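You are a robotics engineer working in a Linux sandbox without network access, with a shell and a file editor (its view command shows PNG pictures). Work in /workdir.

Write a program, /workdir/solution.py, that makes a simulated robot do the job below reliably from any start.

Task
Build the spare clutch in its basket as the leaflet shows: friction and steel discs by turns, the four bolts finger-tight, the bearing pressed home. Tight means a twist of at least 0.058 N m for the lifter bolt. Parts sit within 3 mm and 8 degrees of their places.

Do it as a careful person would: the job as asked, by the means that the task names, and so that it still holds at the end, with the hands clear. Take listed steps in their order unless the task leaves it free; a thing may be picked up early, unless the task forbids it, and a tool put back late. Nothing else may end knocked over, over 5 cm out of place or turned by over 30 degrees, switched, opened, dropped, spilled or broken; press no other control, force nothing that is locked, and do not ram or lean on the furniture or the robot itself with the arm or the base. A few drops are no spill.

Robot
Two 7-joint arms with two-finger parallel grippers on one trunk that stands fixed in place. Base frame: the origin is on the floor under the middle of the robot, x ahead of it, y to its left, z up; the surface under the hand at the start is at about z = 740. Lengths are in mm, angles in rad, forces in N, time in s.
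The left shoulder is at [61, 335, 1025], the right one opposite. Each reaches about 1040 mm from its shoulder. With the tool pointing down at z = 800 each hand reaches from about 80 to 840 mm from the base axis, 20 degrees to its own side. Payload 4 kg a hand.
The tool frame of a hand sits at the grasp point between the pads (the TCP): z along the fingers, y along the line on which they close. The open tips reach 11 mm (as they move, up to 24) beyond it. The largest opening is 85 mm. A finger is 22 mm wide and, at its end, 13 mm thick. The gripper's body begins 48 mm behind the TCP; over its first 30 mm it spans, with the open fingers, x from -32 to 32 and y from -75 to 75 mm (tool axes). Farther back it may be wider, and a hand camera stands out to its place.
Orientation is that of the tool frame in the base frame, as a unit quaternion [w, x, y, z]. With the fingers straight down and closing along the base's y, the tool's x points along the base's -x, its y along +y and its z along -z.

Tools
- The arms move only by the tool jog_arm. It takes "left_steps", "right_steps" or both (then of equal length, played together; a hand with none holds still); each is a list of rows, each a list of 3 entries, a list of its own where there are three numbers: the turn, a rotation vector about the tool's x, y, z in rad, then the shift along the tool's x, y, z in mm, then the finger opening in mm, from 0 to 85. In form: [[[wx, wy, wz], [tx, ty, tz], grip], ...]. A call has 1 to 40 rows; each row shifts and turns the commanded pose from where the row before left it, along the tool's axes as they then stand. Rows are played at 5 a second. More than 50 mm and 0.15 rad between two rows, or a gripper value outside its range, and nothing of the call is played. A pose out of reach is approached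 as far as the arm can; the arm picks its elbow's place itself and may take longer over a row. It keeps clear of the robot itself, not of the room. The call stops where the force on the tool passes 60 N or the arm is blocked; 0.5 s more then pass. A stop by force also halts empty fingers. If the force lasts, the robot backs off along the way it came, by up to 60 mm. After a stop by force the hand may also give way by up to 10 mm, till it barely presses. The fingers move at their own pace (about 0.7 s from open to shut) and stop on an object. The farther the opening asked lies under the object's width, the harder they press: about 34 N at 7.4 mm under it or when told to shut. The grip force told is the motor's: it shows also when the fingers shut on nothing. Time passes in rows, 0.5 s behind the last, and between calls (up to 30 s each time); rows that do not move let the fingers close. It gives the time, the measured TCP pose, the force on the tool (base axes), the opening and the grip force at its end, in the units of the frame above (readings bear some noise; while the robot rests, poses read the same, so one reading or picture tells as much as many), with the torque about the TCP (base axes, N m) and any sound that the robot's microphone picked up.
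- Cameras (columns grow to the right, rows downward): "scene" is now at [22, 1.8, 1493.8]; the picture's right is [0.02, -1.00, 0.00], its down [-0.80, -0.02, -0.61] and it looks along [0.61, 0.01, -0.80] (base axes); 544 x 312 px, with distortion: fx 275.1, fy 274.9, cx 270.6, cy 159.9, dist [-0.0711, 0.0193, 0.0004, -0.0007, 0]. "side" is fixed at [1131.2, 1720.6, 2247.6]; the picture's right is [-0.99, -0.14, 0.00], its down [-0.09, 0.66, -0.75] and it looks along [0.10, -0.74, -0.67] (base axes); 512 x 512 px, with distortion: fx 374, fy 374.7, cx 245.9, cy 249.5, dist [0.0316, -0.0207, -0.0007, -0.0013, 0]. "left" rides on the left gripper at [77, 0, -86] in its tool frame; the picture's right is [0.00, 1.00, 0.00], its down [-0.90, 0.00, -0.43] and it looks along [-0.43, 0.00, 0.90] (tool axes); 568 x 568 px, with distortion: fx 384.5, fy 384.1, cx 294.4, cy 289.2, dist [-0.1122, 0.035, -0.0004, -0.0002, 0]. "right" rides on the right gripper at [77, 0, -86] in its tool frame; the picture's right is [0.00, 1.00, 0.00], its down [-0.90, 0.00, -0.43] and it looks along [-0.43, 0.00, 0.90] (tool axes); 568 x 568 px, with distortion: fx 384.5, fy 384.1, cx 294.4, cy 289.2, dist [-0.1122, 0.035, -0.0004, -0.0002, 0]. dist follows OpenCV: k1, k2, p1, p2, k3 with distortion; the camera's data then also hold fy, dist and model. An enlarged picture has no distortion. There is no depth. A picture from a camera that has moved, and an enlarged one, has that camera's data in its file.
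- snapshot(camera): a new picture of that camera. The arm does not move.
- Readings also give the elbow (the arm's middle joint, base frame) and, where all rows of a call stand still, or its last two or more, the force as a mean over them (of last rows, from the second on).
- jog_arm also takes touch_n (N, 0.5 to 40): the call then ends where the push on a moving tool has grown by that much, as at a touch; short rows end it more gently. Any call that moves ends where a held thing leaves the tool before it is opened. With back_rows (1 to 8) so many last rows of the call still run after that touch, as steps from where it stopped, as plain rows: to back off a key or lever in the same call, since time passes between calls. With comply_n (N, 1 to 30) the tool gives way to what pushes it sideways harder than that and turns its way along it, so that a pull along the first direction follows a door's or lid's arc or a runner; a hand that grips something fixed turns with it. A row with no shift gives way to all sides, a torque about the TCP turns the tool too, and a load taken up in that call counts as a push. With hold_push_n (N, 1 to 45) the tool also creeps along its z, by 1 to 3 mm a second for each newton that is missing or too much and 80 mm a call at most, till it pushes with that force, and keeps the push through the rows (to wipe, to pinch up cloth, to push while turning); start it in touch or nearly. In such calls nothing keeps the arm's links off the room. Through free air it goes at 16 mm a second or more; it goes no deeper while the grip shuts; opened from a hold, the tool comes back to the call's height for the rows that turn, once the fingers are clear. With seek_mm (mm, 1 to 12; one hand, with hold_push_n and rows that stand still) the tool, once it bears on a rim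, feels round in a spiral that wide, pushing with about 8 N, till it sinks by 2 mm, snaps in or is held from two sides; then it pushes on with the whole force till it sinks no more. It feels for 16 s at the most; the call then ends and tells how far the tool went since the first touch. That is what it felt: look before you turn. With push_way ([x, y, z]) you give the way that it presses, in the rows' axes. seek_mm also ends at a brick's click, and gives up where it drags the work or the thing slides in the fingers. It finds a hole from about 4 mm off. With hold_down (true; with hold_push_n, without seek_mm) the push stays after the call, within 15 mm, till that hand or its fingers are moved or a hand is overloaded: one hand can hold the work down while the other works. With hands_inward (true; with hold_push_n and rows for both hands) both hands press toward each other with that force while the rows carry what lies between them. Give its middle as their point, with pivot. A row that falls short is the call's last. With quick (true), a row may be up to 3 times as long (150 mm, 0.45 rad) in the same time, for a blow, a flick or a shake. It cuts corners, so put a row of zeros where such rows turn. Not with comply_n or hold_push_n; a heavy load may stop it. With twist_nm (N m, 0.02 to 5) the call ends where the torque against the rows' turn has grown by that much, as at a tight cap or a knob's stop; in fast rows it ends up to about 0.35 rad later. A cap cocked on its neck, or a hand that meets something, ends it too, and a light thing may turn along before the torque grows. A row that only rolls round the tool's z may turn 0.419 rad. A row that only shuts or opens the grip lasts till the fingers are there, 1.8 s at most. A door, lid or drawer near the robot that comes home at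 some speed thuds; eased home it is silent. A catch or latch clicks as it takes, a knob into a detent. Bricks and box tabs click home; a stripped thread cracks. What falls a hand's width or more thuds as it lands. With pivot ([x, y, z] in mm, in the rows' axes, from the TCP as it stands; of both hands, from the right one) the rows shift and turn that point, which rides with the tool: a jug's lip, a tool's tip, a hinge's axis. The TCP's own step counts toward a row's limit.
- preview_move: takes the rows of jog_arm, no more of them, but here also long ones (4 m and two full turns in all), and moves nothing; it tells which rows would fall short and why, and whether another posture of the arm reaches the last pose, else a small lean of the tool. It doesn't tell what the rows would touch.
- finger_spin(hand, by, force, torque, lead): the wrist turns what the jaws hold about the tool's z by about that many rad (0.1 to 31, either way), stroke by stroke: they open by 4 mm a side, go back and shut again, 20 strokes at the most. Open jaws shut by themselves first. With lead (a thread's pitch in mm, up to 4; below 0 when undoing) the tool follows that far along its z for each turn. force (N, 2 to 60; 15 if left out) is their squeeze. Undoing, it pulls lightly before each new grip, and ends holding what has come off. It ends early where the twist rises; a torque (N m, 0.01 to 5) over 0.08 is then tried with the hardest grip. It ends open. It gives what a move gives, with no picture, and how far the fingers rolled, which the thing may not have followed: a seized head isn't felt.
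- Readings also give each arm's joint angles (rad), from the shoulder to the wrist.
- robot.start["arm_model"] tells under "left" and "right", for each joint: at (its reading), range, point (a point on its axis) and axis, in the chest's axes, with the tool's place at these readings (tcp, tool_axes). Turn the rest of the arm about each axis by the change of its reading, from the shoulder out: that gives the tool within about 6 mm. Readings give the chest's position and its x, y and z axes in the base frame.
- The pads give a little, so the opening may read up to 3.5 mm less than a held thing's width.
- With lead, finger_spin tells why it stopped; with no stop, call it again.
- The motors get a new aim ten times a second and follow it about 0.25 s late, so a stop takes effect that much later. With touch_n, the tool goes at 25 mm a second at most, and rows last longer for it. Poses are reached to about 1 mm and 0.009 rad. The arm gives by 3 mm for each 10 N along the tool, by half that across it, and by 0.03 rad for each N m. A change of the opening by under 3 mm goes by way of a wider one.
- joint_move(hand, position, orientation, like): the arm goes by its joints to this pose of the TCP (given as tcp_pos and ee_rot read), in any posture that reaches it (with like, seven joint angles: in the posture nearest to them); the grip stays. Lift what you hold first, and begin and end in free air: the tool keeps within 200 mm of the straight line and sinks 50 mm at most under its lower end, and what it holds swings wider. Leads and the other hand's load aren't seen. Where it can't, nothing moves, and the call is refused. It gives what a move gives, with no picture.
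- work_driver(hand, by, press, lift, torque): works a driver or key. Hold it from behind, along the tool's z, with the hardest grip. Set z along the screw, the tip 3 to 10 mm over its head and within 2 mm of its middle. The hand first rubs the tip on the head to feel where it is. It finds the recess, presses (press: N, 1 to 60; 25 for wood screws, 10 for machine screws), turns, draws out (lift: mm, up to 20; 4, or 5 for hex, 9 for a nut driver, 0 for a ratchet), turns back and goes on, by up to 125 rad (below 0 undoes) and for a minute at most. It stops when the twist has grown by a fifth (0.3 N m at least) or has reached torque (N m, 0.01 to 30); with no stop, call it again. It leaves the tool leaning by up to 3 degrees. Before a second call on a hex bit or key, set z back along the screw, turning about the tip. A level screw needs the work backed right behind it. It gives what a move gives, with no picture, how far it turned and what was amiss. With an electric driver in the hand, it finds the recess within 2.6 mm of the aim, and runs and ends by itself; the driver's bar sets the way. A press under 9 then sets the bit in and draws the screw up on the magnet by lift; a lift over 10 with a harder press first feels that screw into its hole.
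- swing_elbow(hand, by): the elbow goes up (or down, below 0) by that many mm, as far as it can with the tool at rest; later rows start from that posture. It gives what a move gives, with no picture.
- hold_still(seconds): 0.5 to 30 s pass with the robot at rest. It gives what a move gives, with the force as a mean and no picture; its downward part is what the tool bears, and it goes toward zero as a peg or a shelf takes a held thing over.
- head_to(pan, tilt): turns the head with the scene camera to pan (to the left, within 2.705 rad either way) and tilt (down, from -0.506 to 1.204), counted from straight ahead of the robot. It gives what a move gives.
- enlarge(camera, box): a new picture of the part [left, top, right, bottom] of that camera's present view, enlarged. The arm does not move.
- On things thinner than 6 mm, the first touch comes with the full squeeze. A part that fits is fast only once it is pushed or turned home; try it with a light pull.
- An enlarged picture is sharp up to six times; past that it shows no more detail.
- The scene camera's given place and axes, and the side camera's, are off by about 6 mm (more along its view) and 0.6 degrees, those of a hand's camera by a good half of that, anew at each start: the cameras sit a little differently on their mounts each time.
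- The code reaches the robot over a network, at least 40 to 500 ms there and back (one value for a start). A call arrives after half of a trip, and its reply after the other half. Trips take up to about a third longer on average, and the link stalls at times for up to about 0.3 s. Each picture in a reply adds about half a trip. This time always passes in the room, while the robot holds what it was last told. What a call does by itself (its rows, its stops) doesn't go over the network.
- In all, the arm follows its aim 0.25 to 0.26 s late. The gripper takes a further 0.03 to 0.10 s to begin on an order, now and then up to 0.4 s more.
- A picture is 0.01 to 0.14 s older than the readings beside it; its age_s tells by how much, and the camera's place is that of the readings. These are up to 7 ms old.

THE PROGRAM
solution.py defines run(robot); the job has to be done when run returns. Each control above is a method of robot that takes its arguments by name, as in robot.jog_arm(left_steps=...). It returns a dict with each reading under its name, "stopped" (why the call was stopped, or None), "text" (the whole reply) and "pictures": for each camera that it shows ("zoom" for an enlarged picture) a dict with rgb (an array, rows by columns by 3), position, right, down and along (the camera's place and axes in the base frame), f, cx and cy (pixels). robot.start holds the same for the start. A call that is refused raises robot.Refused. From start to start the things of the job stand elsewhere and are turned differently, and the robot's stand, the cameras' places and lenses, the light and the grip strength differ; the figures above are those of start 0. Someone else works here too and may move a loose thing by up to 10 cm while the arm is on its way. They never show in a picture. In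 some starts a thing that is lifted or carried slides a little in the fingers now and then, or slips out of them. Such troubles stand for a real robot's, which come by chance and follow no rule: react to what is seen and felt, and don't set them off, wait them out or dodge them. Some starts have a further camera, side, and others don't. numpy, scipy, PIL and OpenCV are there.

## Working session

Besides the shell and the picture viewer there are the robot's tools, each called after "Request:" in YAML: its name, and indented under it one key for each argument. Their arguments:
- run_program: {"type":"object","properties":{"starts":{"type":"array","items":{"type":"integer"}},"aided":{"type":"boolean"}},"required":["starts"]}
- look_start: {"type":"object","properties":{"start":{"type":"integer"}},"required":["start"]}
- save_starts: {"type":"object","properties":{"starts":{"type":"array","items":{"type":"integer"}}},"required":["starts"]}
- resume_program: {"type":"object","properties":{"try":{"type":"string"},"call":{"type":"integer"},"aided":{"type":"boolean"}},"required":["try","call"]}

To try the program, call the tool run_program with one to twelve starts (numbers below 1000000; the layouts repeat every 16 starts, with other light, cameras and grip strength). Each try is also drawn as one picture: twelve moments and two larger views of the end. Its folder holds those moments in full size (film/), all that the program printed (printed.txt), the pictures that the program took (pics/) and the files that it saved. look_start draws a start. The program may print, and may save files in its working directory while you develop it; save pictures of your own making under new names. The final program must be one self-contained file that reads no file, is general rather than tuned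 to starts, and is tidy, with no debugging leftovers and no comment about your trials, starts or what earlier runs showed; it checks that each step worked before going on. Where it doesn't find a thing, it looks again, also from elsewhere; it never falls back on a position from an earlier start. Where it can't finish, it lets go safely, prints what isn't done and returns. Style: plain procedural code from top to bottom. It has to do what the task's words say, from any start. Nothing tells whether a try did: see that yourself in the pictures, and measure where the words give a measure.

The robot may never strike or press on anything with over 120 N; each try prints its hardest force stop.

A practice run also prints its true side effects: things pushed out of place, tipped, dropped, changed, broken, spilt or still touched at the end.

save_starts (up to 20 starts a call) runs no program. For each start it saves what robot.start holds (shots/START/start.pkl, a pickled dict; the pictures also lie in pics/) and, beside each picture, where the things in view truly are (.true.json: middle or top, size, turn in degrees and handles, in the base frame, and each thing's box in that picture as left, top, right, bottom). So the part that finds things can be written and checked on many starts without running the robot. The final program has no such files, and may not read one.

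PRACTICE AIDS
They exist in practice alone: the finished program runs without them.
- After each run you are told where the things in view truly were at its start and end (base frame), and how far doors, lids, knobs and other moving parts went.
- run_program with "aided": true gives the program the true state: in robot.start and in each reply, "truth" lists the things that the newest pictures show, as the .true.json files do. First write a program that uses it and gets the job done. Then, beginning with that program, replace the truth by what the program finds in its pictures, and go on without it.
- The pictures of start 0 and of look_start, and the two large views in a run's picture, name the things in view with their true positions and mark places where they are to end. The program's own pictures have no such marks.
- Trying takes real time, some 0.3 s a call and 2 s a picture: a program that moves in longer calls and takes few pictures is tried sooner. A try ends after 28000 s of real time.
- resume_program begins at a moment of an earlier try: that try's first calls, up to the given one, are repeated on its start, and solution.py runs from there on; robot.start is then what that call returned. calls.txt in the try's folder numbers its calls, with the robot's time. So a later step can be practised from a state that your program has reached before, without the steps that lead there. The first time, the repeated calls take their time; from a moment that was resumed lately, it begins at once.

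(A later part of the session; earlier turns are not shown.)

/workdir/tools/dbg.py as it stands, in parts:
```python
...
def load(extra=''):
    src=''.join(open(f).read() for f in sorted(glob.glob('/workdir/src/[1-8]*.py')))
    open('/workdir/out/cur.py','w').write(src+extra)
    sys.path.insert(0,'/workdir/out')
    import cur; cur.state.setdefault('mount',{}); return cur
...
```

```bash
cd /workdir && cat src/50_look.py src/55_find.py
```

```text
# ---------------------------------------------------------------- looking

EYE = shift(77, 0, -86) @ turn('y', -25.46) @ turn('z', 90)


def picture_of(hand, point, radius):
    """An enlarged view of a ball from the hand's camera, with the fingers masked out."""
    tool, whole = tool_pose(hand), state['whole'][hand]
    x, y, depth = moved(inverse(tool @ EYE @ state['mount'].get(hand, np.eye(4))), point)
    squeeze = 1 + whole['dist'][0] * min((x * x + y * y) / depth ** 2, 1)
    size = np.array(whole['rgb'].shape[1::-1])
    half = np.clip(radius * whole['f'] / depth, size[0] / 12, size.min() / 2)
    middle = np.clip(np.array([x, y]) / depth * squeeze * whole['f'] + [whole['cx'], whole['cy']], half, size - half)
    reply = call('enlarge', camera=hand, box=[int(edge) for edge in (*(middle - half), *(middle + half))])
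    view = view_of(reply['pictures']['zoom'], hand)
    view.update(told=shift(*state['bias'][hand]) @ view['told'], tool=tool_pose(hand), opening=opening_of(hand))
    mask_fingers(view)
    return view


def box(pose, xs, ys, zs):
    return moved(pose, [(x, y, z) for x in xs for y in ys for z in zs])


def hide(view, corners):
    """Masks the solid with these corners out of the view."""
    corners = moved(inverse(camera_of(view)), corners)
    points = np.linspace(corners[:, None], corners[None], 12).reshape(-1, 3)
    spots = np.rint(pixels(view, points[points[:, 2] > 20])).astype(np.int32)
    if len(spots):
        cv2.fillConvexPoly(view['clear'], cv2.convexHull(spots), 0)


def mask_fingers(view):
    half, tip, grow = view['opening'] / 2, tip_reach(view['opening']), 0.8 if view['hand'] in state['mount'] else 8
    for side in (-1, 1):
        for wide, inner, outer, low, high in ((11, 0, 7.5, 0, -38), (11, 5, 13.5, -6, -38), (20, -2, 45, -38, -80)):
            hide(view, box(view['tool'], (-wide - grow, wide + grow),
                           (side * (half + inner - grow), side * (half + outer + grow)), (tip + low + grow, tip + high)))


def viewpoint(point, distance, yaw, tilt):
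    """The tool pose that has the point at this distance in the part of its picture that the fingers leave free."""
    tool = turn('z', yaw) @ DOWN @ turn('y', tilt)
    return placed(tool, point - moved(tool @ EYE @ turn('x', 13), [0, 0, distance]))


def look(hand, point, radius, distance, unlike=(), slant=12):
    """Takes the hand's camera to where it sees the point at about this slant, from another side than the views in unlike."""
    poses = [viewpoint(point, distance, yaw, tilt) for yaw in range(0, 360, 15) for tilt in range(-40, 51, 10)]
    sights = np.array([(pose @ EYE)[:3, 3] - point for pose in poses]) / distance
    cost = efforts(hand, poses, hand_balls(opening_of(hand)) + [0, 0, 0, 12], airspace())
    cost += 0.4 * np.abs(np.degrees(np.arccos(sights[:, 2])) - slant) + [0.1 * (180 - lean(pose)) for pose in poses]
    for view in unlike:
        sight = camera_of(view)[:3, 3] - point
        cost += 30 * np.exp(-((sights - sight / np.linalg.norm(sight)) ** 2).sum(1) / 0.3 ** 2)
        cost += [6 * pose[:3, 0] @ view['tool'][:3, 0] for pose in poses]
    if not np.isfinite(cost.min()):
        raise Trouble(f'the {hand} camera cannot be brought there')
    travel(hand, poses[np.argmin(cost)])
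    return picture_of(hand, point, radius)


def find_basket(views, level):
    """The likeliest pose of the basket on a table at this level, and its score."""
    matches = []
    for x in range(300, 800, 140):
        for y in range(-280, 281, 140):
            for view in views:
                poses = [shift(x, y, level) @ turn('z', yaw) for yaw in (-12, 0, 12)]
                matches.append(best_matches(BASKET, [view], poses, 75, 3)[0])
    return max(matches, key=lambda match: match[0])


def solve_mount(hand, views):
    """Finds how the hand's camera sits on its mount, and where the basket is, from views of it from all sides."""
    guess, spread = state['bench'], np.array([5, 5, 7, 0.01, 0.01, 0.01, 20, 20, 10, 0.1])
    starts = [guess @ shift(z=z) @ turn('z', yaw) for z in (-12, -6, 0, 6, 12) for yaw in range(-8, 9, 4)]
    seen = [inverse(view['told']) @ best_matches(BASKET, [view], starts, 35, 1.5)[0][1] for view in views]
    marks = ring([90], [6], 4)

    def bench_at(unknowns):
        return guess @ screw([*unknowns[6:9], 0, 0, unknowns[9]])

    def in_camera(unknowns, view):
        return inverse(view['told'] @ screw(unknowns)) @ bench_at(unknowns)

    def misses(unknowns):
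        return np.r_[unknowns, np.ravel([pixels(view, moved(in_camera(unknowns * spread, view), marks))
                                         - pixels(view, moved(pose, marks)) for view, pose in zip(views, seen)]) / 4]

    rough = spread * least_squares(misses, np.zeros(10), loss='soft_l1').x
    unknowns, support = fit_edges(BASKET['shape'], views, in_camera, spread, (4, 4, 3, 2, 1.5, 1, 0.7, 0.5, 0.5), rough)
    return screw(unknowns), bench_at(unknowns), support.min()



def calibrate(hand):
    """Looks at the basket from several sides to learn how the hand's camera sits.

    The first hand to do so fixes the bench frame; the other one's readings are brought into line with it.
    """
    views = []
    for distance, slant in ((260, 12), (260, 35), (340, 12), (260, 35), (240, 25), (300, 25), (280, 35), (320, 20)):
        views.append(look(hand, moved(state['bench'], [0, 0, 15]), 115, distance, views, slant))
        if len(views) >= 5:
            mount, bench, support = solve_mount(hand, views[-5:])
            if support > 0.42:
                break
    else:
        raise Trouble(f'the {hand} camera does not make out the basket')
    if state['mount']:
        state['bias'][hand] = state['bench'][:3, 3] - bench[:3, 3]
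        state['aim'][hand] = shift(*state['bias'][hand]) @ state['aim'][hand]
        bench = state['bench'] @ turn('z', heading(inverse(state['bench']) @ bench) / 2)
    state['bench'] = state['built'][0]['pose'] = bench
    state['mount'][hand] = mount


# ---------------------------------------------------------------- finding parts

FREE = 5, 5, 4, 0.12, 0.12, 0.2
UPRIGHT = 5, 5, 0.5, 0.003, 0.003, 0.2


def middle_of(part, pose):
    return moved(pose, [0, 0, part['shape']['height'] / 2])


def refine(part, pose, views, spread, first=2.5):
    """The pose adjusted, within about this spread, to the edges in the views, and how well they bear it out.

    The last view decides where the part is: one taken from another posture of the arm may be a little off.
    """
    pivot = shift(z=part['shape']['height'] / 2)

    def adjusted(move):
        return about(pose @ pivot, move[:6]) @ inverse(pivot)

    def in_camera(move, view):
        return shift(*move[6:] * (view is not views[-1])) @ inverse(camera_of(view)) @ adjusted(move)

    spread = np.r_[spread, [0.4, 0.4][:2 * len(views) - 2]]
    move, support = fit_edges(part['shape'], views, in_camera, spread, np.geomspace(first, 0.35, 7))
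    return adjusted(move), support.min()


def likeness(part, pose, view):
    """How much of the part's tint shows where it should."""
    if part['tint'] is None:
        return 1.0
    middle, margin = middle_of(part, pose), int(part['shape']['radius']) + 35
    plan = plan_of(view, middle - [margin, margin, 0], 2 * margin + 1, 1, part['tint'])
    return sample(plan, on_level(view, moved(pose, part['paint']), middle)[None] + margin)[..., 2].mean()


def best_turn(part, pose, views, spread, tries):
    """The best fit from this pose and from some turns of it about the part's axis."""
    count = 2 * tries - 1 if part['period'] > 15 else 1
    return max((refine(part, pose @ turn('z', wrapped(k * part['period'] / count, part['period'])), views, spread)
                for k in range(count)), key=lambda fit: fit[1])


def closer(part, views, spot, reach, tries):
    """The pose in which the part lies within reach of this spot, and how well the views bear it out."""
    def fitted(pose, tries=1):
        pose, support = best_turn(part, pose, views, UPRIGHT if lean(pose) < 1 else FREE, tries)
        return pose, support - 0.05 * (lean(pose) > 1)

    pitch = np.clip(part['shape']['radius'] / 30, 0.6, 1.5)
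    poses = [pose for _, pose in best_matches(part, views, [spot @ lie for lie in part['lies']], reach, pitch)]
    level = {round(pose[2, 3]): pose for pose in poses[::-1] if lean(pose) < 1}
    best = max(map(fitted, [*level.values(), *(pose for pose in poses[:2 * tries] if lean(pose) > 1)]), key=lambda fit: fit[1])
    return fitted(best[0], tries) if tries > 1 else best


def crowded(thing, others):
    """Whether the thing is off the table, or where the basket or one of the others is."""
    middle = middle_of(thing['part'], thing['pose'])
    x, y, _ = moved(inverse(state['bench']), middle)
    if not (-130 < x < 445 and -565 < y < 480) or np.hypot(x, y) < 70 or np.hypot(abs(x) - 59, abs(y) - 64) < 9:
        return True
    return any(np.hypot(*(middle - middle_of(other['part'], other['pose']))[:2]) < other['part']['tubes'][0][3] + 4
               for other in others)


def notice(view, point, reach):
    """Brings the list of loose things up to date with what the view shows within reach of the point."""
    hide(view, box(state['bench'] @ LEAFLET, (0, 5), (-215, 215), (0, 305)))
    table, rest = shift(*point[:2], state['bench'][2, 3]), dict(view, clear=view['clear'].copy())
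    things = []
    for part in PARTS:
        pitch = np.clip(part['shape']['radius'] / 12, 1.5, 2.5)
        few = part['lies'][::len(part['lies']) // 6 + 1]
        scores, offsets = sweep(part, [rest], [table @ lie for lie in few], reach, pitch)
        scores, across = scores.max(0), 2 * int(part['shape']['radius'] / pitch) + 1
        peaks = (scores == cv2.dilate(scores, np.ones((across, across)))) & (scores > part['glimpse'])
        for row, column in np.argwhere(peaks)[np.argsort(-scores[peaks])][:8]:
            spot = shift(offsets[column], offsets[row]) @ table
            if not crowded(dict(part=part, pose=spot), things):
                pose, support = closer(part, [rest], spot, 14, 1)
                thing = dict(part=part, pose=pose, view=view, level=table[2, 3], merit=support + 0.3 * likeness(part, pose, rest))
                if support > 0.5 and thing['merit'] > 0.72 + 0.15 * (part['tint'] is None) and not crowded(thing, things):
                    things.append(thing)
        for thing in state['things']:
            if thing['part'] is part and not crowded(thing, things) and not in_sight(thing, view, point, reach):
                things.append(thing)
        for thing in things:
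            _, _, hollow, radius, _, top = thing['part']['tubes'][0]
            if not hollow:
                hide(rest, moved(thing['pose'], ring([radius + 1], [0, top], 12)))
    state['things'] = things


def in_sight(thing, view, point, reach):
    part, pose = thing['part'], thing['pose']
    rim = moved(pose, ring([part['shape']['radius'] + 4], [0, part['shape']['height']], 12))
    clear = sample(view['clear'], pixels(view, moved(inverse(camera_of(view)), rim))[None])
    return clear.min() > 0.99 and np.abs(pose[:2, 3] - point[:2]).max() < reach - 15


def hand_for(point):
    """The hand on the point's side of the basket; near the middle, the one that is at work."""
    side = moved(inverse(state['bench']), point)[1]
    return state['active'] if abs(side) < 100 else HANDS[int(side < 0)]


def survey(point, distance, slant=12, unlike=()):
    view = look(hand_for(point), point, 0.41 * distance, distance, unlike, slant)
    notice(view, point, distance / 2)
    return view


def tiles(pitch):
    """Points all over the table, about this far apart, but for the corner behind the leaflet."""
    xs, ys = (np.linspace(low + pitch / 2, high - pitch / 2, round((high - low) / pitch)) for low, high in ((-125, 390), (-550, 440)))
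    return [moved(state['bench'], [x, y, 10]) for y in ys[::-1] for x in xs if x < 200 or y < -150]


def find(part, tried):
    """A loose part of this kind, seen just now; the places in tried have led to nothing before.

    Looks where one was seen last, then all over the table from there outward, then again from closer by.
    """
    def failures(thing):
        return sum(apart(thing['pose'], pose) < 10 for pose in tried)

    def known():
        things = [thing for thing in state['things'] if thing['part'] is part and failures(thing) < 3]
        return sorted(things, key=lambda thing: (failures(thing), apart(thing['pose'], state['bench']) - 500 * thing['merit']))

    last, searches = state['last'], [(380, 12, tiles(230)), (290, 28, tiles(170)), (230, 20, tiles(130))]
    while known() or searches:
        if known():
            thing = known()[0]
            forget(thing)
            last = middle_of(part, thing['pose'])
            view = survey(last, 215 + 3 * part['shape']['radius'])
        else:
            distance, slant, points = searches[0]
            view = survey(points.pop(np.argmin(np.linalg.norm(np.array(points) - last, axis=1))), distance, slant)
            searches = searches[not points:]
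        for thing in sorted(known(), key=lambda thing: (failures(thing), np.linalg.norm(thing['pose'][:3, 3] - last))):
            if thing['view'] is view:
                return thing
    raise Trouble(f'no {part["name"]} is to be seen')


def forget(thing):
    state['things'] = [other for other in state['things'] if other is not thing]
```

```bash
cd /workdir && cat src/60_grasp.py src/70_job.py; cat tools/dbg.py
```

```text
# ---------------------------------------------------------------- taking and setting

def turns_of(part):
    return [turn('z', yaw) for yaw in range(0, 360, part['period'])]


def choose_grip(thing, seat=None, grips=None):
    """The hand, the grip and the tool's pose on the part that suit both the thing as it lies and its seat."""
    part, around, best = thing['part'], obstacles(but=thing), (np.inf,)
    first = hand_for(thing['pose'][:3, 3])
    for hand in sorted(HANDS, key=lambda hand: hand != first):
        for grip in sorted(grips or part['grips'], key=lambda grip: grip['cost']):
            cost = grip['cost'] + 30 * (hand != first)
            if cost > best[0]:
                break
            holds = np.array(turns_of(part)) @ grip['tool']
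            balls = np.vstack([hand_balls(grip['opening']), hand_balls(grip['width'])])
            taking = efforts(hand, thing['pose'] @ holds, balls, around)
            if seat is not None and cost + taking.min() < best[0]:
                cost += efforts(hand, lifted(seat, part['drop']) @ holds, hand_balls(grip['release']), around).min()
            if cost + taking.min() < best[0]:
                best = cost + taking.min(), hand, grip, holds[taking.argmin()]
    if not np.isfinite(best[0]):
        raise Trouble(f'no hand can get at the {part["name"]}')
    return best[1:]


def hover(hand, thing, grip, hold):
    """Brings the open hand over the thing and takes a picture of it."""
    part = thing['part']
    travel(hand, lifted(thing['pose'] @ hold, 45))
    if state['grip'][hand] != grip['opening']:
        jog(hand, opening=grip['opening'])
    return picture_of(hand, middle_of(part, thing['pose']), max(part['shape']['radius'] + 14, thing.get('frame', 0)))


def close_in(hand, goal):
    """Lowers the open fingers round a part, feeling for the last bit of the way."""
    settle(hand, placed(goal, np.r_[goal[:2, 3], state['aim'][hand][2, 3]]), 4)
    settle(hand, lifted(goal, 4), 1)
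    if jog(hand, goal, pace=1.5, touch_n=4):
        rise(hand, 0.4)
    else:
        settle(hand, placed(goal, np.r_[goal[:2, 3], tool_pose(hand)[2, 3]]), 0.6)


def squeeze(hand, grip):
    jog(hand, opening=0)
    if not -3 < opening_of(hand) - grip['width'] < 3:
        raise Trouble(f'the fingers hold {opening_of(hand):.0f} mm instead of {grip["width"]:.0f} mm')


def pick(thing, seat):
    """Takes up the thing so that it can be set in the seat.  Returns the hand that holds it."""
    part = thing['part']
    hand, grip, hold = choose_grip(thing, seat)
    for _ in range(3):
        view = hover(hand, thing, grip, hold)
        views, spot = [thing['view'], view], shift(*middle_of(part, thing['pose'])[:2], thing['level'])
        pose, support = closer(part, views, spot, 8, 3)
        if support < 0.45:
            raise Trouble(f'the {part["name"]} is not where it was')
        planned, thing['pose'] = thing['pose'] @ hold, pose
        chosen, grip, hold = choose_grip(thing, seat)
        change = inverse(planned) @ pose @ hold
        if chosen == hand and np.linalg.norm(change[:3, 3]) < 25 and np.linalg.norm(rotation_vector(change)) < 0.7:
            break
        hand = chosen
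    else:
        raise Trouble(f'the {part["name"]} looks different each time')
    state['last'] = middle_of(part, pose)
    if state['grip'][hand] != grip['opening']:
        jog(hand, opening=grip['opening'])
    close_in(hand, pose @ hold)
    state['release'] = grip['opening']
    squeeze(hand, grip)
    x, _, z = (inverse(tool_pose(hand)) @ pose @ hold)[:3, 3]
    forget(thing)
    state['held'][hand] = {'part': part, 'grip': grip, 'in hand': shift(x, 0, z) @ inverse(hold), 'from': tool_pose(hand)}
    return hand


def check_hold(hand, view):
    """Finds how the held part sits between the fingers by now."""
    held = state['held'][hand]
    pads = shift(z=tip_reach(opening_of(hand)) - 5)

    def in_hand(move):
        return pads @ screw(move) @ inverse(pads) @ held['in hand']

    def fitted(spread, first, start=0):
        return fit_edges(held['part']['shape'], [view], lambda move, view: inverse(camera_of(view)) @ view['tool'] @ in_hand(move),
                         np.array(spread), np.geomspace(first, 0.35, 7), start)

    loose = 4, 0.6, 4, 0.05, 0.2, 0.1
    firm, fits = fitted((0.5, 0.4, 0.4, 0.01, 0.02, 0.02), 1.2), [fitted(loose, 3)]
    if max(firm[1], fits[0][1]) < 0.58:
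        fits += [fitted(loose, 3, np.array([x, 0, z, 0, tilt, 0])) for x in (-4, 0, 4) for z in (-3, 1, 5) for tilt in (-0.2, 0, 0.2)]
    move, support = max([(firm[0], firm[1] + 0.04)] + fits, key=lambda fit: fit[1][0])
    if support[0] < 0.35 or opening_of(hand) < held['grip']['width'] - 4:
        raise Trouble(f'the {held["part"]["name"]} has slipped')
    held['in hand'] = in_hand(move)


def follow(base, view):
    """Measures again where the base lies and how it is turned; all that turns on the shaft goes with it."""
    pose, support = refine(base['part'], base['pose'], [view], (0.7, 0.7, 0.3, 0.002, 0.002, 0.06), 2)
    if support > 0.3:
        change = upright(pose, base['pose'][2, 3]) @ inverse(base['pose'])
        for thing in state['built'][1:]:
            thing['pose'] = change @ thing['pose']


def upright(pose, level):
    return shift(*pose[:2, 3], level) @ turn('z', heading(pose))


def set_down(hand, base, offset):
    """Sets the held part in its seat, which lies at this offset from the base, and lets go.  Returns the seat."""
    held = state['held'][hand]
    part, balls = held['part'], hand_balls(held['grip']['release'])
    seats = base['pose'] @ offset @ np.array(turns_of(part))
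    costs = efforts(hand, lifted(seats, part['drop']) @ inverse(held['in hand']), balls, obstacles())
    offset = offset @ turns_of(part)[costs.argmin()]
    small = part['shape']['radius'] < 20
    for aside in np.vstack([[0, 0], [0, 0], circle(0.9, corners=4), circle(1.7, corners=4, first=45)]):
        for _ in range(3):
            planned = base['pose'] @ offset @ inverse(held['in hand'])
            travel(hand, planned)
            state['last'] = tool_pose(hand)[:3, 3]
            load = tool_pose(hand) @ held['in hand']
            view = picture_of(hand, middle_of(part, load) - [0, 0, 8 * small], 52 if small else part['shape']['radius'] + 18)
            check_hold(hand, view)
            if small:
                hide(view, moved(view['tool'] @ held['in hand'], ring([part['shape']['radius'] + 1], [0, part['shape']['height']], 12)))
                follow(base, view)
            seat = base['pose'] @ offset
            goal = shift(*aside) @ seat @ inverse(held['in hand'])
            if np.abs(goal - planned)[:3, 3].max() < 5 and np.linalg.norm(rotation_vector(inverse(planned) @ goal)) < 0.1:
                break
        heights = np.arange(0, part['drop'] + 0.1, 0.25)
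        free = clearances(np.array([lifted(goal, height) for height in heights]), balls, obstacles()).min(1) > 0.7
        early = heights[free.argmax()] if free.any() else part['drop']
        entry = state['bench'][2, 3] + part['entry'] - seat[2, 3]
        settle(hand, lifted(goal, max(entry, early) + 3))
        touched = jog(hand, lifted(goal, early if early else -2.5), pace=1.5, touch_n=5)
        if (tool_pose(hand) @ held['in hand'])[2, 3] - seat[2, 3] < early + 2:
            if touched and early:
                rise(hand, 0.8)
            let_go(hand, held['grip']['release'])
            return seat
    raise Trouble(f'the {part["name"]} does not go into its seat')


def let_go(hand, opening):
    state['held'].pop(hand, None)
    jog(hand, opening=opening)


def recover():
    """After trouble: puts back what a hand still holds and leaves the fingers open."""
    hand = state['active']
    held = state['held'].get(hand)
    if held and opening_of(hand) > held['grip']['width'] - 4:
        travel(hand, held['from'])
        jog(hand, held['from'], pace=3, touch_n=5)
        state['last'] = held['from'][:3, 3]
    if state['grip'][hand] == 0:
        let_go(hand, state['release'])


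# ---------------------------------------------------------------- the job

SEATED = 1.5, 1.5, 1.5, 0.04, 0.04, 0.06


def in_seat(part, pose, seat, proud=2.0):
    error = inverse(seat) @ pose
    turned = abs(wrapped(heading(error), part['period'])) if part['shape']['radius'] > 20 and part is not STEEL else 0
    return apart(pose, seat) < 2.4 and -2.5 < error[2, 3] < proud and lean(error) < part['lean'] and turned < 5


def inspect(hand, part, seat):
    """The part as it lies at or near the seat, by one picture or, if that leaves doubt, by two; None if it is not there."""
    point, radius = middle_of(part, seat), part['shape']['radius'] + 16
    rise(hand, 50)
    view = picture_of(hand, point, radius)
    pose, support = best_turn(part, seat, [view], SEATED, 3 if part is BOLT else 1)
    if support < 0.45 or not in_seat(part, pose, seat):
        views = [view, look(hand, point, radius + 20, 200 + radius, [view], 20)]
        pose, support = max(best_turn(part, seat, views, SEATED, 3), closer(part, views, upright(seat, seat[2, 3]), 25, 3),
                            key=lambda fit: fit[1])
        view = views[1]
    shows = likeness(FRICTION, pose, view) < 0.4 if part is STEEL else part is BOLT or likeness(part, pose, view) > 0.3
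    return dict(part=part, pose=pose, view=view, level=seat[2, 3]) if support > 0.4 and shows else None


def install(part, base, offset):
    """Fetches a part and sets it at this offset from the base, again and again until it sits there."""
    tried, thing = [], None
    for _ in range(8):
        try:
            thing = thing or find(part, tried)
            tried.append(thing['pose'])
            hand = pick(thing, base['pose'] @ offset)
            seat = set_down(hand, base, offset)
            thing = inspect(hand, part, seat)
            if thing and in_seat(part, thing['pose'], seat):
                thing['pose'] = upright(thing['pose'], seat[2, 3])
                state['built'].append(thing)
                return thing
            print(f'The {part["name"]} is not in its seat.')
        except Trouble as trouble:
            print(f'Trying again: {trouble}.')
            thing = None
            recover()
    raise Trouble(f'the {part["name"]} could not be put in')


def tighten(bolt, lifter):
    """Spins a bolt that stands in its hole down with the fingers until the twist tells that it is tight."""
    hole = shift(*POSTS[np.argmin([apart(bolt['pose'], lifter['pose'] @ shift(x, y)) for x, y in POSTS])])
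    level = lifter['pose'][2, 3] - 2.7
    for _ in range(4):
        hand, grip, hold = choose_grip(bolt, grips=BOLT['grips'][:1])
        view = hover(hand, dict(bolt, frame=55), grip, hold)
        follow(lifter, view)
        pose, _ = best_turn(BOLT, bolt['pose'], [view], (1, 1, 0.5, 0.04, 0.04, 0.2), 3)
        bolt['pose'] = placed(upright(pose, 0), np.r_[(lifter['pose'] @ hole)[:2, 3], bolt['pose'][2, 3]])
        chosen, grip, hold = choose_grip(bolt, grips=BOLT['grips'][:1])
        travel(chosen, lifted(bolt['pose'] @ hold, 30))
        close_in(hand, bolt['pose'] @ hold)
        start, rolled, tight = tool_pose(hand)[2, 3], 0, False
        while not tight and rolled < 45:
            reply = call('finger_spin', hand=hand, by=min(31, 46 - rolled), lead=1.0, torque=0.1)
            rolled += max(float(reply['fingers rolled']), 3)
            tight = 'twist' in (reply['stopped'] or '')
        state['aim'][hand], state['grip'][hand] = tool_pose(hand), opening_of(hand)
        bolt['pose'] = placed(bolt['pose'], np.r_[bolt['pose'][:2, 3], level])
        jog(hand, opening=20)
        rise(hand, 50)
        view = picture_of(hand, middle_of(BOLT, bolt['pose']), 55)
        follow(lifter, view)
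        pose, support = best_turn(BOLT, bolt['pose'], [view], (0.3, 0.3, 2, 0.01, 0.01, 0.2), 3)
        if tight and pose[2, 3] < level + 1.5:
            return
        bolt['pose'] = upright(pose, max(pose[2, 3], level))
    raise Trouble('a bolt does not come tight')


def true_up(lifter):
    """Turns the clutch back to the leaflet's angle, if tightening has turned it on its shaft."""
    for _ in range(3):
        astray = wrapped(heading(inverse(state['bench']) @ lifter['pose']), 90)
        if abs(astray) < 2.5:
            return
        hand, grip, hold = choose_grip(lifter, grips=LIFTER['grips'][:1])
        follow(lifter, hover(hand, lifter, grip, hold))
        close_in(hand, lifter['pose'] @ hold)
        state['release'] = grip['release']
        squeeze(hand, grip)
        back = lifter['pose'] @ turn('z', -astray) @ inverse(lifter['pose'])
        jog(hand, back @ state['aim'][hand], twist_nm=1.0)
        for thing in state['built'][1:]:
            thing['pose'] = back @ thing['pose']
        let_go(hand, grip['release'])
        rise(hand, 50)
        follow(lifter, picture_of(hand, middle_of(LIFTER, lifter['pose']), 55))


def press_home(bearing, lifter):
    """Presses the bearing into the lifter plate with the shut fingertips until it sits on the pocket's floor."""
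    home = lifter['pose'] @ shift(z=3)
    bearing['pose'] = home
    for force in (15, 30, 45):
        press = dict(width=0, opening=0, cost=0, tool=shift(z=8) @ DOWN @ shift(z=-tip_reach(0)))
        hand, _, hold = choose_grip(bearing, grips=[press])
        hover(hand, bearing, press, hold)
        settle(hand, lifted(home @ hold, 10))
        jog(hand, lifted(home @ hold, -2), pace=1.5, touch_n=force)
        proud = tool_pose(hand)[2, 3] - (home @ hold)[2, 3]
        rise(hand, 20)
        jog(hand, opening=50)
        thing = inspect(hand, BEARING, home)
        if proud < 1.5 and thing and in_seat(BEARING, thing['pose'], home):
            return
    raise Trouble('the bearing does not go home')


def begin(robot):
    start = robot.start
    chest = shift(*start['chest position'])
    chest[:3, :3] = Rotation.from_matrix(np.transpose(start['chest axes'])).as_matrix()
    state.update(robot=robot, now=dict(start), model=start['arm_model'], chest=chest, whole=start['pictures'],
                 mount={}, held={}, things=[], active='right', release=40, bias={hand: np.zeros(3) for hand in HANDS})
    state['aim'] = {hand: tool_pose(hand) for hand in HANDS}
    state['grip'] = {hand: opening_of(hand) for hand in HANDS}
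    score, state['bench'] = find_basket([view_of(start['pictures'][camera]) for camera in ('scene',) + HANDS], 740)
    state['built'] = [dict(part=BASKET, pose=state['bench'])]
    state['last'] = state['bench'][:3, 3]


def assemble():
    basket = state['built'][0]
    for hand in HANDS:
        calibrate(hand)
        for point in tiles(240):
            if (moved(inverse(state['bench']), point)[1] > 0) == (hand == 'left'):
                survey(point, 380)
    plate = install(PLATE, basket, shift(z=38))
    for disc, level in ((FRICTION, 43), (STEEL, 46), (FRICTION, 47.6), (STEEL, 50.5), (FRICTION, 52)):
        install(disc, basket, shift(z=level))
    centre = install(CENTRE, plate, shift(z=6))
    core = dict(part=CORE, pose=centre['pose'])
    state['built'].append(core)
    for x, y in POSTS:
        install(SPRING, core, shift(x, y, 3.5))
    lifter = install(LIFTER, core, shift(z=30))
    bolts = [install(BOLT, lifter, shift(x, y, 2)) for x, y in POSTS]
    for number in (0, 2, 1, 3):
        tighten(bolts[number], lifter)
    true_up(lifter)
    press_home(install(BEARING, lifter, shift(z=7)), lifter)


def run(robot):
    begin(robot)
    try:
        assemble()
        print('The clutch is built.')
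    except Trouble as trouble:
        print(f'Not finished: {trouble}.')
    park(state['active'])
import sys, glob, pickle, numpy as np, cv2, types
def load(extra=''):
    src=''.join(open(f).read() for f in sorted(glob.glob('/workdir/src/[1-8]*.py')))
    open('/workdir/out/cur.py','w').write(src+extra)
    sys.path.insert(0,'/workdir/out')
    import cur; cur.state.setdefault('mount',{}); return cur
def L(f): return pickle.load(open(f,'rb'))
def draw(m,view,items,zoom=1.0,text='',crop=None):
    im=np.clip(view['image']-25,0,255).astype(np.uint8)[:,:,::-1]
    im=(im*(0.6+0.4*view['clear'][...,None])).astype(np.uint8)
    im=np.ascontiguousarray(cv2.resize(im,None,fx=zoom,fy=zoom,interpolation=cv2.INTER_CUBIC))
    allp=[]
    for shape,pose in items:
        P,uv,n,sc=m.outline_in(view,shape,m.inverse(m.camera_of(view))@pose)
        allp.append(uv)
        for u in (uv+0.5)*zoom-0.5: cv2.circle(im,(int(u[0]*16),int(u[1]*16)),int(16*0.8),(0,255,0),-1,cv2.LINE_AA,4)
    if crop and allp and len(np.vstack(allp)):
        u=np.vstack(allp)*zoom; c=(u.min(0)+u.max(0))/2; r=(u.max(0)-u.min(0)).max()*0.62
        M=np.array([[crop/2/r,0,crop/2-c[0]*crop/2/r],[0,crop/2/r,crop/2-c[1]*crop/2/r]])
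        im=cv2.warpAffine(im,M,(crop,crop),flags=cv2.INTER_AREA)
    cv2.putText(im,text,(3,14),0,0.45,(0,255,255),1)
    return im
def sheet(ims,name,cols=3,size=None):
    if size: ims=[cv2.resize(i,(size,size),interpolation=cv2.INTER_AREA) for i in ims]
    ims=list(ims)
    while len(ims)%cols: ims.append(np.zeros_like(ims[0]))
    cv2.imwrite('/workdir/out/'+name+'.png',np.vstack([np.hstack(ims[i:i+cols]) for i in range(0,len(ims),cols)]))
np.set_printoptions(precision=2,suppress=True,linewidth=170)

def fit_dims(m,builder,dims,free,groups,reaches,shared=(),verbose=True):
    """groups: list of dict(views, place(x,view,shared)->in_camera, spread). dims dict; free names."""
    from scipy.spatial import cKDTree
    dims=dict(dims); X=[np.zeros(len(g['spread'])) for g in groups]; ns=len(shared); xs=np.zeros(ns); nd=len(free)
    N=nd+ns+sum(len(x) for x in X); d0=np.array([dims[k] for k in free])
    for reach in reaches:
        sh=builder(**dims); alt=[builder(**{**dims,k:dims[k]+0.25}) for k in free]
        rows=[];off=nd+ns; sup=[]
        for g,x in zip(groups,X):
            for v in g['views']:
                T=g['place'](x,v,xs); P,uv,n,sc=m.outline_in(v,sh,T)
                if len(P)<12: continue
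                miss,w=m.nearest_edges(v,uv,n,max(reach*sc,2.0)); J=np.zeros((len(P),N))
                for k,a in enumerate(alt):
                    P2,uv2,n2,_=m.outline_in(v,a,T); d,i=cKDTree(np.c_[P2,n2**2,n2[:,0]*n2[:,1]]).query(np.c_[P,n**2,n[:,0]*n[:,1]])
                    J[:,k]=np.where(d<1.6,((uv2[i]-uv)*n).sum(1)/0.25,0); J[np.abs(J[:,k])<0.15*sc,k]=0
                for k in range(ns):
                    e=np.eye(ns)[k]*shared[k]*1e-3; J[:,nd+k]=((m.pixels(v,m.moved(g['place'](x,v,xs+e),P))-uv)*n).sum(1)/e[k]
                for k in range(len(x)):
                    e=np.eye(len(x))[k]*g['spread'][k]*1e-3; J[:,off+k]=((m.pixels(v,m.moved(g['place'](x+e,v,xs),P))-uv)*n).sum(1)/e[k]
                tol=max(reach/2.5,0.8/sc)
                rows.append(np.c_[J/sc,miss/sc,w,np.full(len(w),tol)]); sup.append(np.mean(w*np.exp(-.25*(miss/sc/tol)**2)))
            off+=len(x)
        A=np.vstack(rows); J=A[:,:N]; miss,w,tol=A[:,N:].T
        sp=np.r_[np.full(nd,2.),shared,np.concatenate([g['spread'] for g in groups])]
        cur=np.r_[np.array([dims[k] for k in free])-d0,xs,np.concatenate(X)]
        step=np.zeros(N)
        for wd in (2,1,1,1):
            t=w/(1+((miss-J@step)/(wd*tol))**2)**2/(8*tol**2)
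            H=J.T*t@J+np.diag(1/sp**2); step=np.linalg.solve(H,J.T*t@miss-cur/sp**2)
        for k,name in enumerate(free): dims[name]+=step[k]
        xs=xs+step[nd:nd+ns]; off=nd+ns
        for i,x in enumerate(X): X[i]=x+step[off:off+len(x)]; off+=len(x)
    sd=np.sqrt(np.diag(np.linalg.inv(H)))
    if verbose: print(' '.join('%s=%.2f(%.2f)'%(k,dims[k],s) for k,s in zip(free,sd)),'support',np.round(np.percentile(sup,[0,50,100]),2))
    return dims,X,xs,sd

def loadv(m,f):
    """view from a dev pkl (+png); sets state mount"""
    d=L(f); p=dict(d['pic']); p['rgb']=cv2.imread(f[:-4]+'.png')[:,:,::-1]
    m.state['mount']=dict(d['mount']); m.state['bench']=d['bench']
    v=m.view_of(p,d['hand']); v['tool'],v['opening']=d['tool'],d['opening']; m.mask_fingers(v)
    v['d']=d; v['f']=f
    return v
def baked(m,f):
    """view with the mount baked into told"""
    v=loadv(m,f); v['told']=m.camera_of(v); v['hand']=None; return v
```

```bash
cd /workdir && ls shots/0 shots/0/pics; python - <<'E'
import json,glob
d=json.load(open(sorted(glob.glob('/workdir/shots/0/pics/*scene*.true.json'))[0]))
print(type(d), list(d.keys()) if isinstance(d,dict) else '')
T=d['things'] if isinstance(d,dict) else d
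for t in T: print(json.dumps(t)[:330])
E
cat tools/collect.py; ls runs; ls runs/014_start0 | head -20
```

```text
shots/0:
pics
start.pkl

shots/0/pics:
000_left.json
000_left.png
000_left.true.json
000_right.json
000_right.png
000_right.true.json
000_scene.json
000_scene.png
000_scene.true.json
000_side.json
000_side.png
000_side.true.json
<class 'dict'> ['time_s', 'things']
{"name": "four-post plate", "centre": [485.0, -167.0, 760.0], "size": [104.0, 104.0, 40.0], "yaw": -17.0, "tilt": 0, "foot_top_z": [740.0, 780.0], "box": [312, 174, 345, 202]}
{"name": "friction disc", "centre": [685.0, 340.0, 753.0], "size": [116.0, 116.0, 3.0], "yaw": -68.0, "tilt": 0, "foot_top_z": [752.0, 755.0], "box": [169, 126, 201, 149]}
{"name": "plain steel disc", "centre": [509.0, 388.0, 749.0], "size": [106.0, 106.0, 2.0], "yaw": -80.0, "tilt": 9, "foot_top_z": [740.0, 758.0], "box": [144, 163, 175, 191]}
{"name": "friction disc", "centre": [685.0, 195.0, 753.0], "size": [116.0, 116.0, 3.0], "yaw": -62.0, "tilt": 0, "foot_top_z": [752.0, 755.0], "box": [209, 126, 239, 149]}
{"name": "plain steel disc", "centre": [506.0, 178.0, 753.0], "size": [106.0, 106.0, 2.0], "yaw": -91.0, "tilt": 0, "foot_top_z": [752.0, 754.0], "box": [206, 165, 238, 192]}
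{"name": "friction disc", "centre": [685.0, 50.0, 753.0], "size": [116.0, 116.0, 3.0], "yaw": -56.0, "tilt": 0, "foot_top_z": [752.0, 755.0], "box": [248, 126, 279, 150]}
{"name": "clutch centre", "centre": [643.0, -123.0, 752.0], "size": [104.0, 104.0, 24.0], "yaw": 21.0, "tilt": 0, "foot_top_z": [740.0, 764.0], "box": [297, 136, 327, 160]}
{"name": "lifter plate", "centre": [786.0, -278.0, 744.0], "size": [57.0, 57.0, 9.0], "yaw": -130.0, "tilt": 0, "foot_top_z": [740.0, 749.0], "box": [339, 114, 358, 128]}
{"name": "clutch spring", "centre": [492.0, -268.0, 756.0], "size": [18.0, 18.0, 32.0], "yaw": -57.0, "tilt": 0, "foot_top_z": [740.0, 772.0], "box": [356, 179, 364, 189]}
{"name": "clutch spring", "centre": [682.0, -256.0, 756.0], "size": [18.0, 18.0, 32.0], "yaw": 116.0, "tilt": 0, "foot_top_z": [740.0, 772.0], "box": [345, 135, 352, 143]}
{"name": "clutch spring", "centre": [434.0, -307.0, 756.0], "size": [18.0, 18.0, 32.0], "yaw": 55.0, "tilt": 0, "foot_top_z": [740.0, 772.0], "box": [371, 195, 380, 205]}
{"name": "clutch spring", "centre": [707.0, -407.0, 756.0], "size": [18.0, 18.0, 32.0], "yaw": 109.0, "tilt": 0, "foot_top_z": [740.0, 772.0], "box": [384, 131, 391, 139]}
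{"name": "lifter bolt", "centre": [424.0, -397.0, 751.0], "size": [13.0, 13.0, 21.0], "yaw": 94.0, "tilt": 0, "foot_top_z": [740.0, 761.0]}
{"name": "lifter bolt", "centre": [506.0, -428.0, 751.0], "size": [13.0, 13.0, 21.0], "yaw": 153.0, "tilt": 0, "foot_top_z": [740.0, 761.0]}
{"name": "lifter bolt", "centre": [640.0, -391.0, 751.0], "size": [13.0, 13.0, 21.0], "yaw": 147.0, "tilt": 0, "foot_top_z": [740.0, 761.0]}
{"name": "lifter bolt", "centre": [582.0, -275.0, 751.0], "size": [13.0, 13.0, 21.0], "yaw": 125.0, "tilt": 0, "foot_top_z": [740.0, 761.0]}
def run(robot):
    begin(robot); allt={}
    def note():
        for t in TRUTH.get('last') or []: allt[(t['name'],tuple(t['centre']))]=t
    try:
        for hand in HANDS:
            views=[]; TRUTH['tag']='cal'
            for dist,slant in ((260,12),(260,35),(340,12),(260,35),(240,25)):
                views.append(look(hand,moved(state['bench'],[0,0,15]),115,dist,views,slant)); note()
                if len(views)>=3:
                    t=_tm.process_time(); mo,b,s=solve_mount(hand,views); log('cal',hand,len(views),mo[:3,3],np.degrees(rotation_vector(mo)),ps(b),s,_tm.process_time()-t)
            state['mount'][hand]=mo; state['bench']=b
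            TRUTH['tag']='survey'
            for x,y in ([(-10,40),(150,80),(150,310),(-10,270)] if hand=='left' else [(5,-190),(5,-430),(270,-430),(270,-210)]):
                try: look(hand,moved(b,[x,y,10]),155,380); note()
                except Trouble as e: log('trouble',e)
            for t in sorted(allt.values(),key=lambda t:t['centre'][1]):
                if ('disc' in t['name'])!=(hand=='left') or 'leaf' in t['name']: continue
                TRUTH['tag']=(t['name'],t['centre'],t['yaw'],t['tilt'],t['foot_top_z'])
                try:
                    P=np.array(t['centre']); rad=max(t['size'])/2+15
                    v=look(hand,P,rad,215,slant=20)
                    look(hand,P,rad,195,[v],slant=30)
                except Trouble as e: log('trouble',e)
        park('right')
    except Exception: log(_tb.format_exc())
    log('END',state['now'].get('hardest press of base, trunk or arm so far'),_tm.process_time())
002_start1
003_start0
004_start0
005_start0
006_start0
007_start0
008_start0
008_start1
009_start0
010_start0
011_start0
012_start0
013_start0
014_start0
014_start1
014_start10
014_start12
014_start13
014_start14
014_start15
014_start2
014_start3
014_start5
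014_start6
014_start8
calls.txt
film
film.png
log.txt
pics
printed.txt
solution.py
v001.pkl
v001.png
v002.pkl
v002.png
v003.pkl
v003.png
v004.pkl
v004.png
v005.pkl
v005.png
v006.pkl
v006.png
v007.pkl
```

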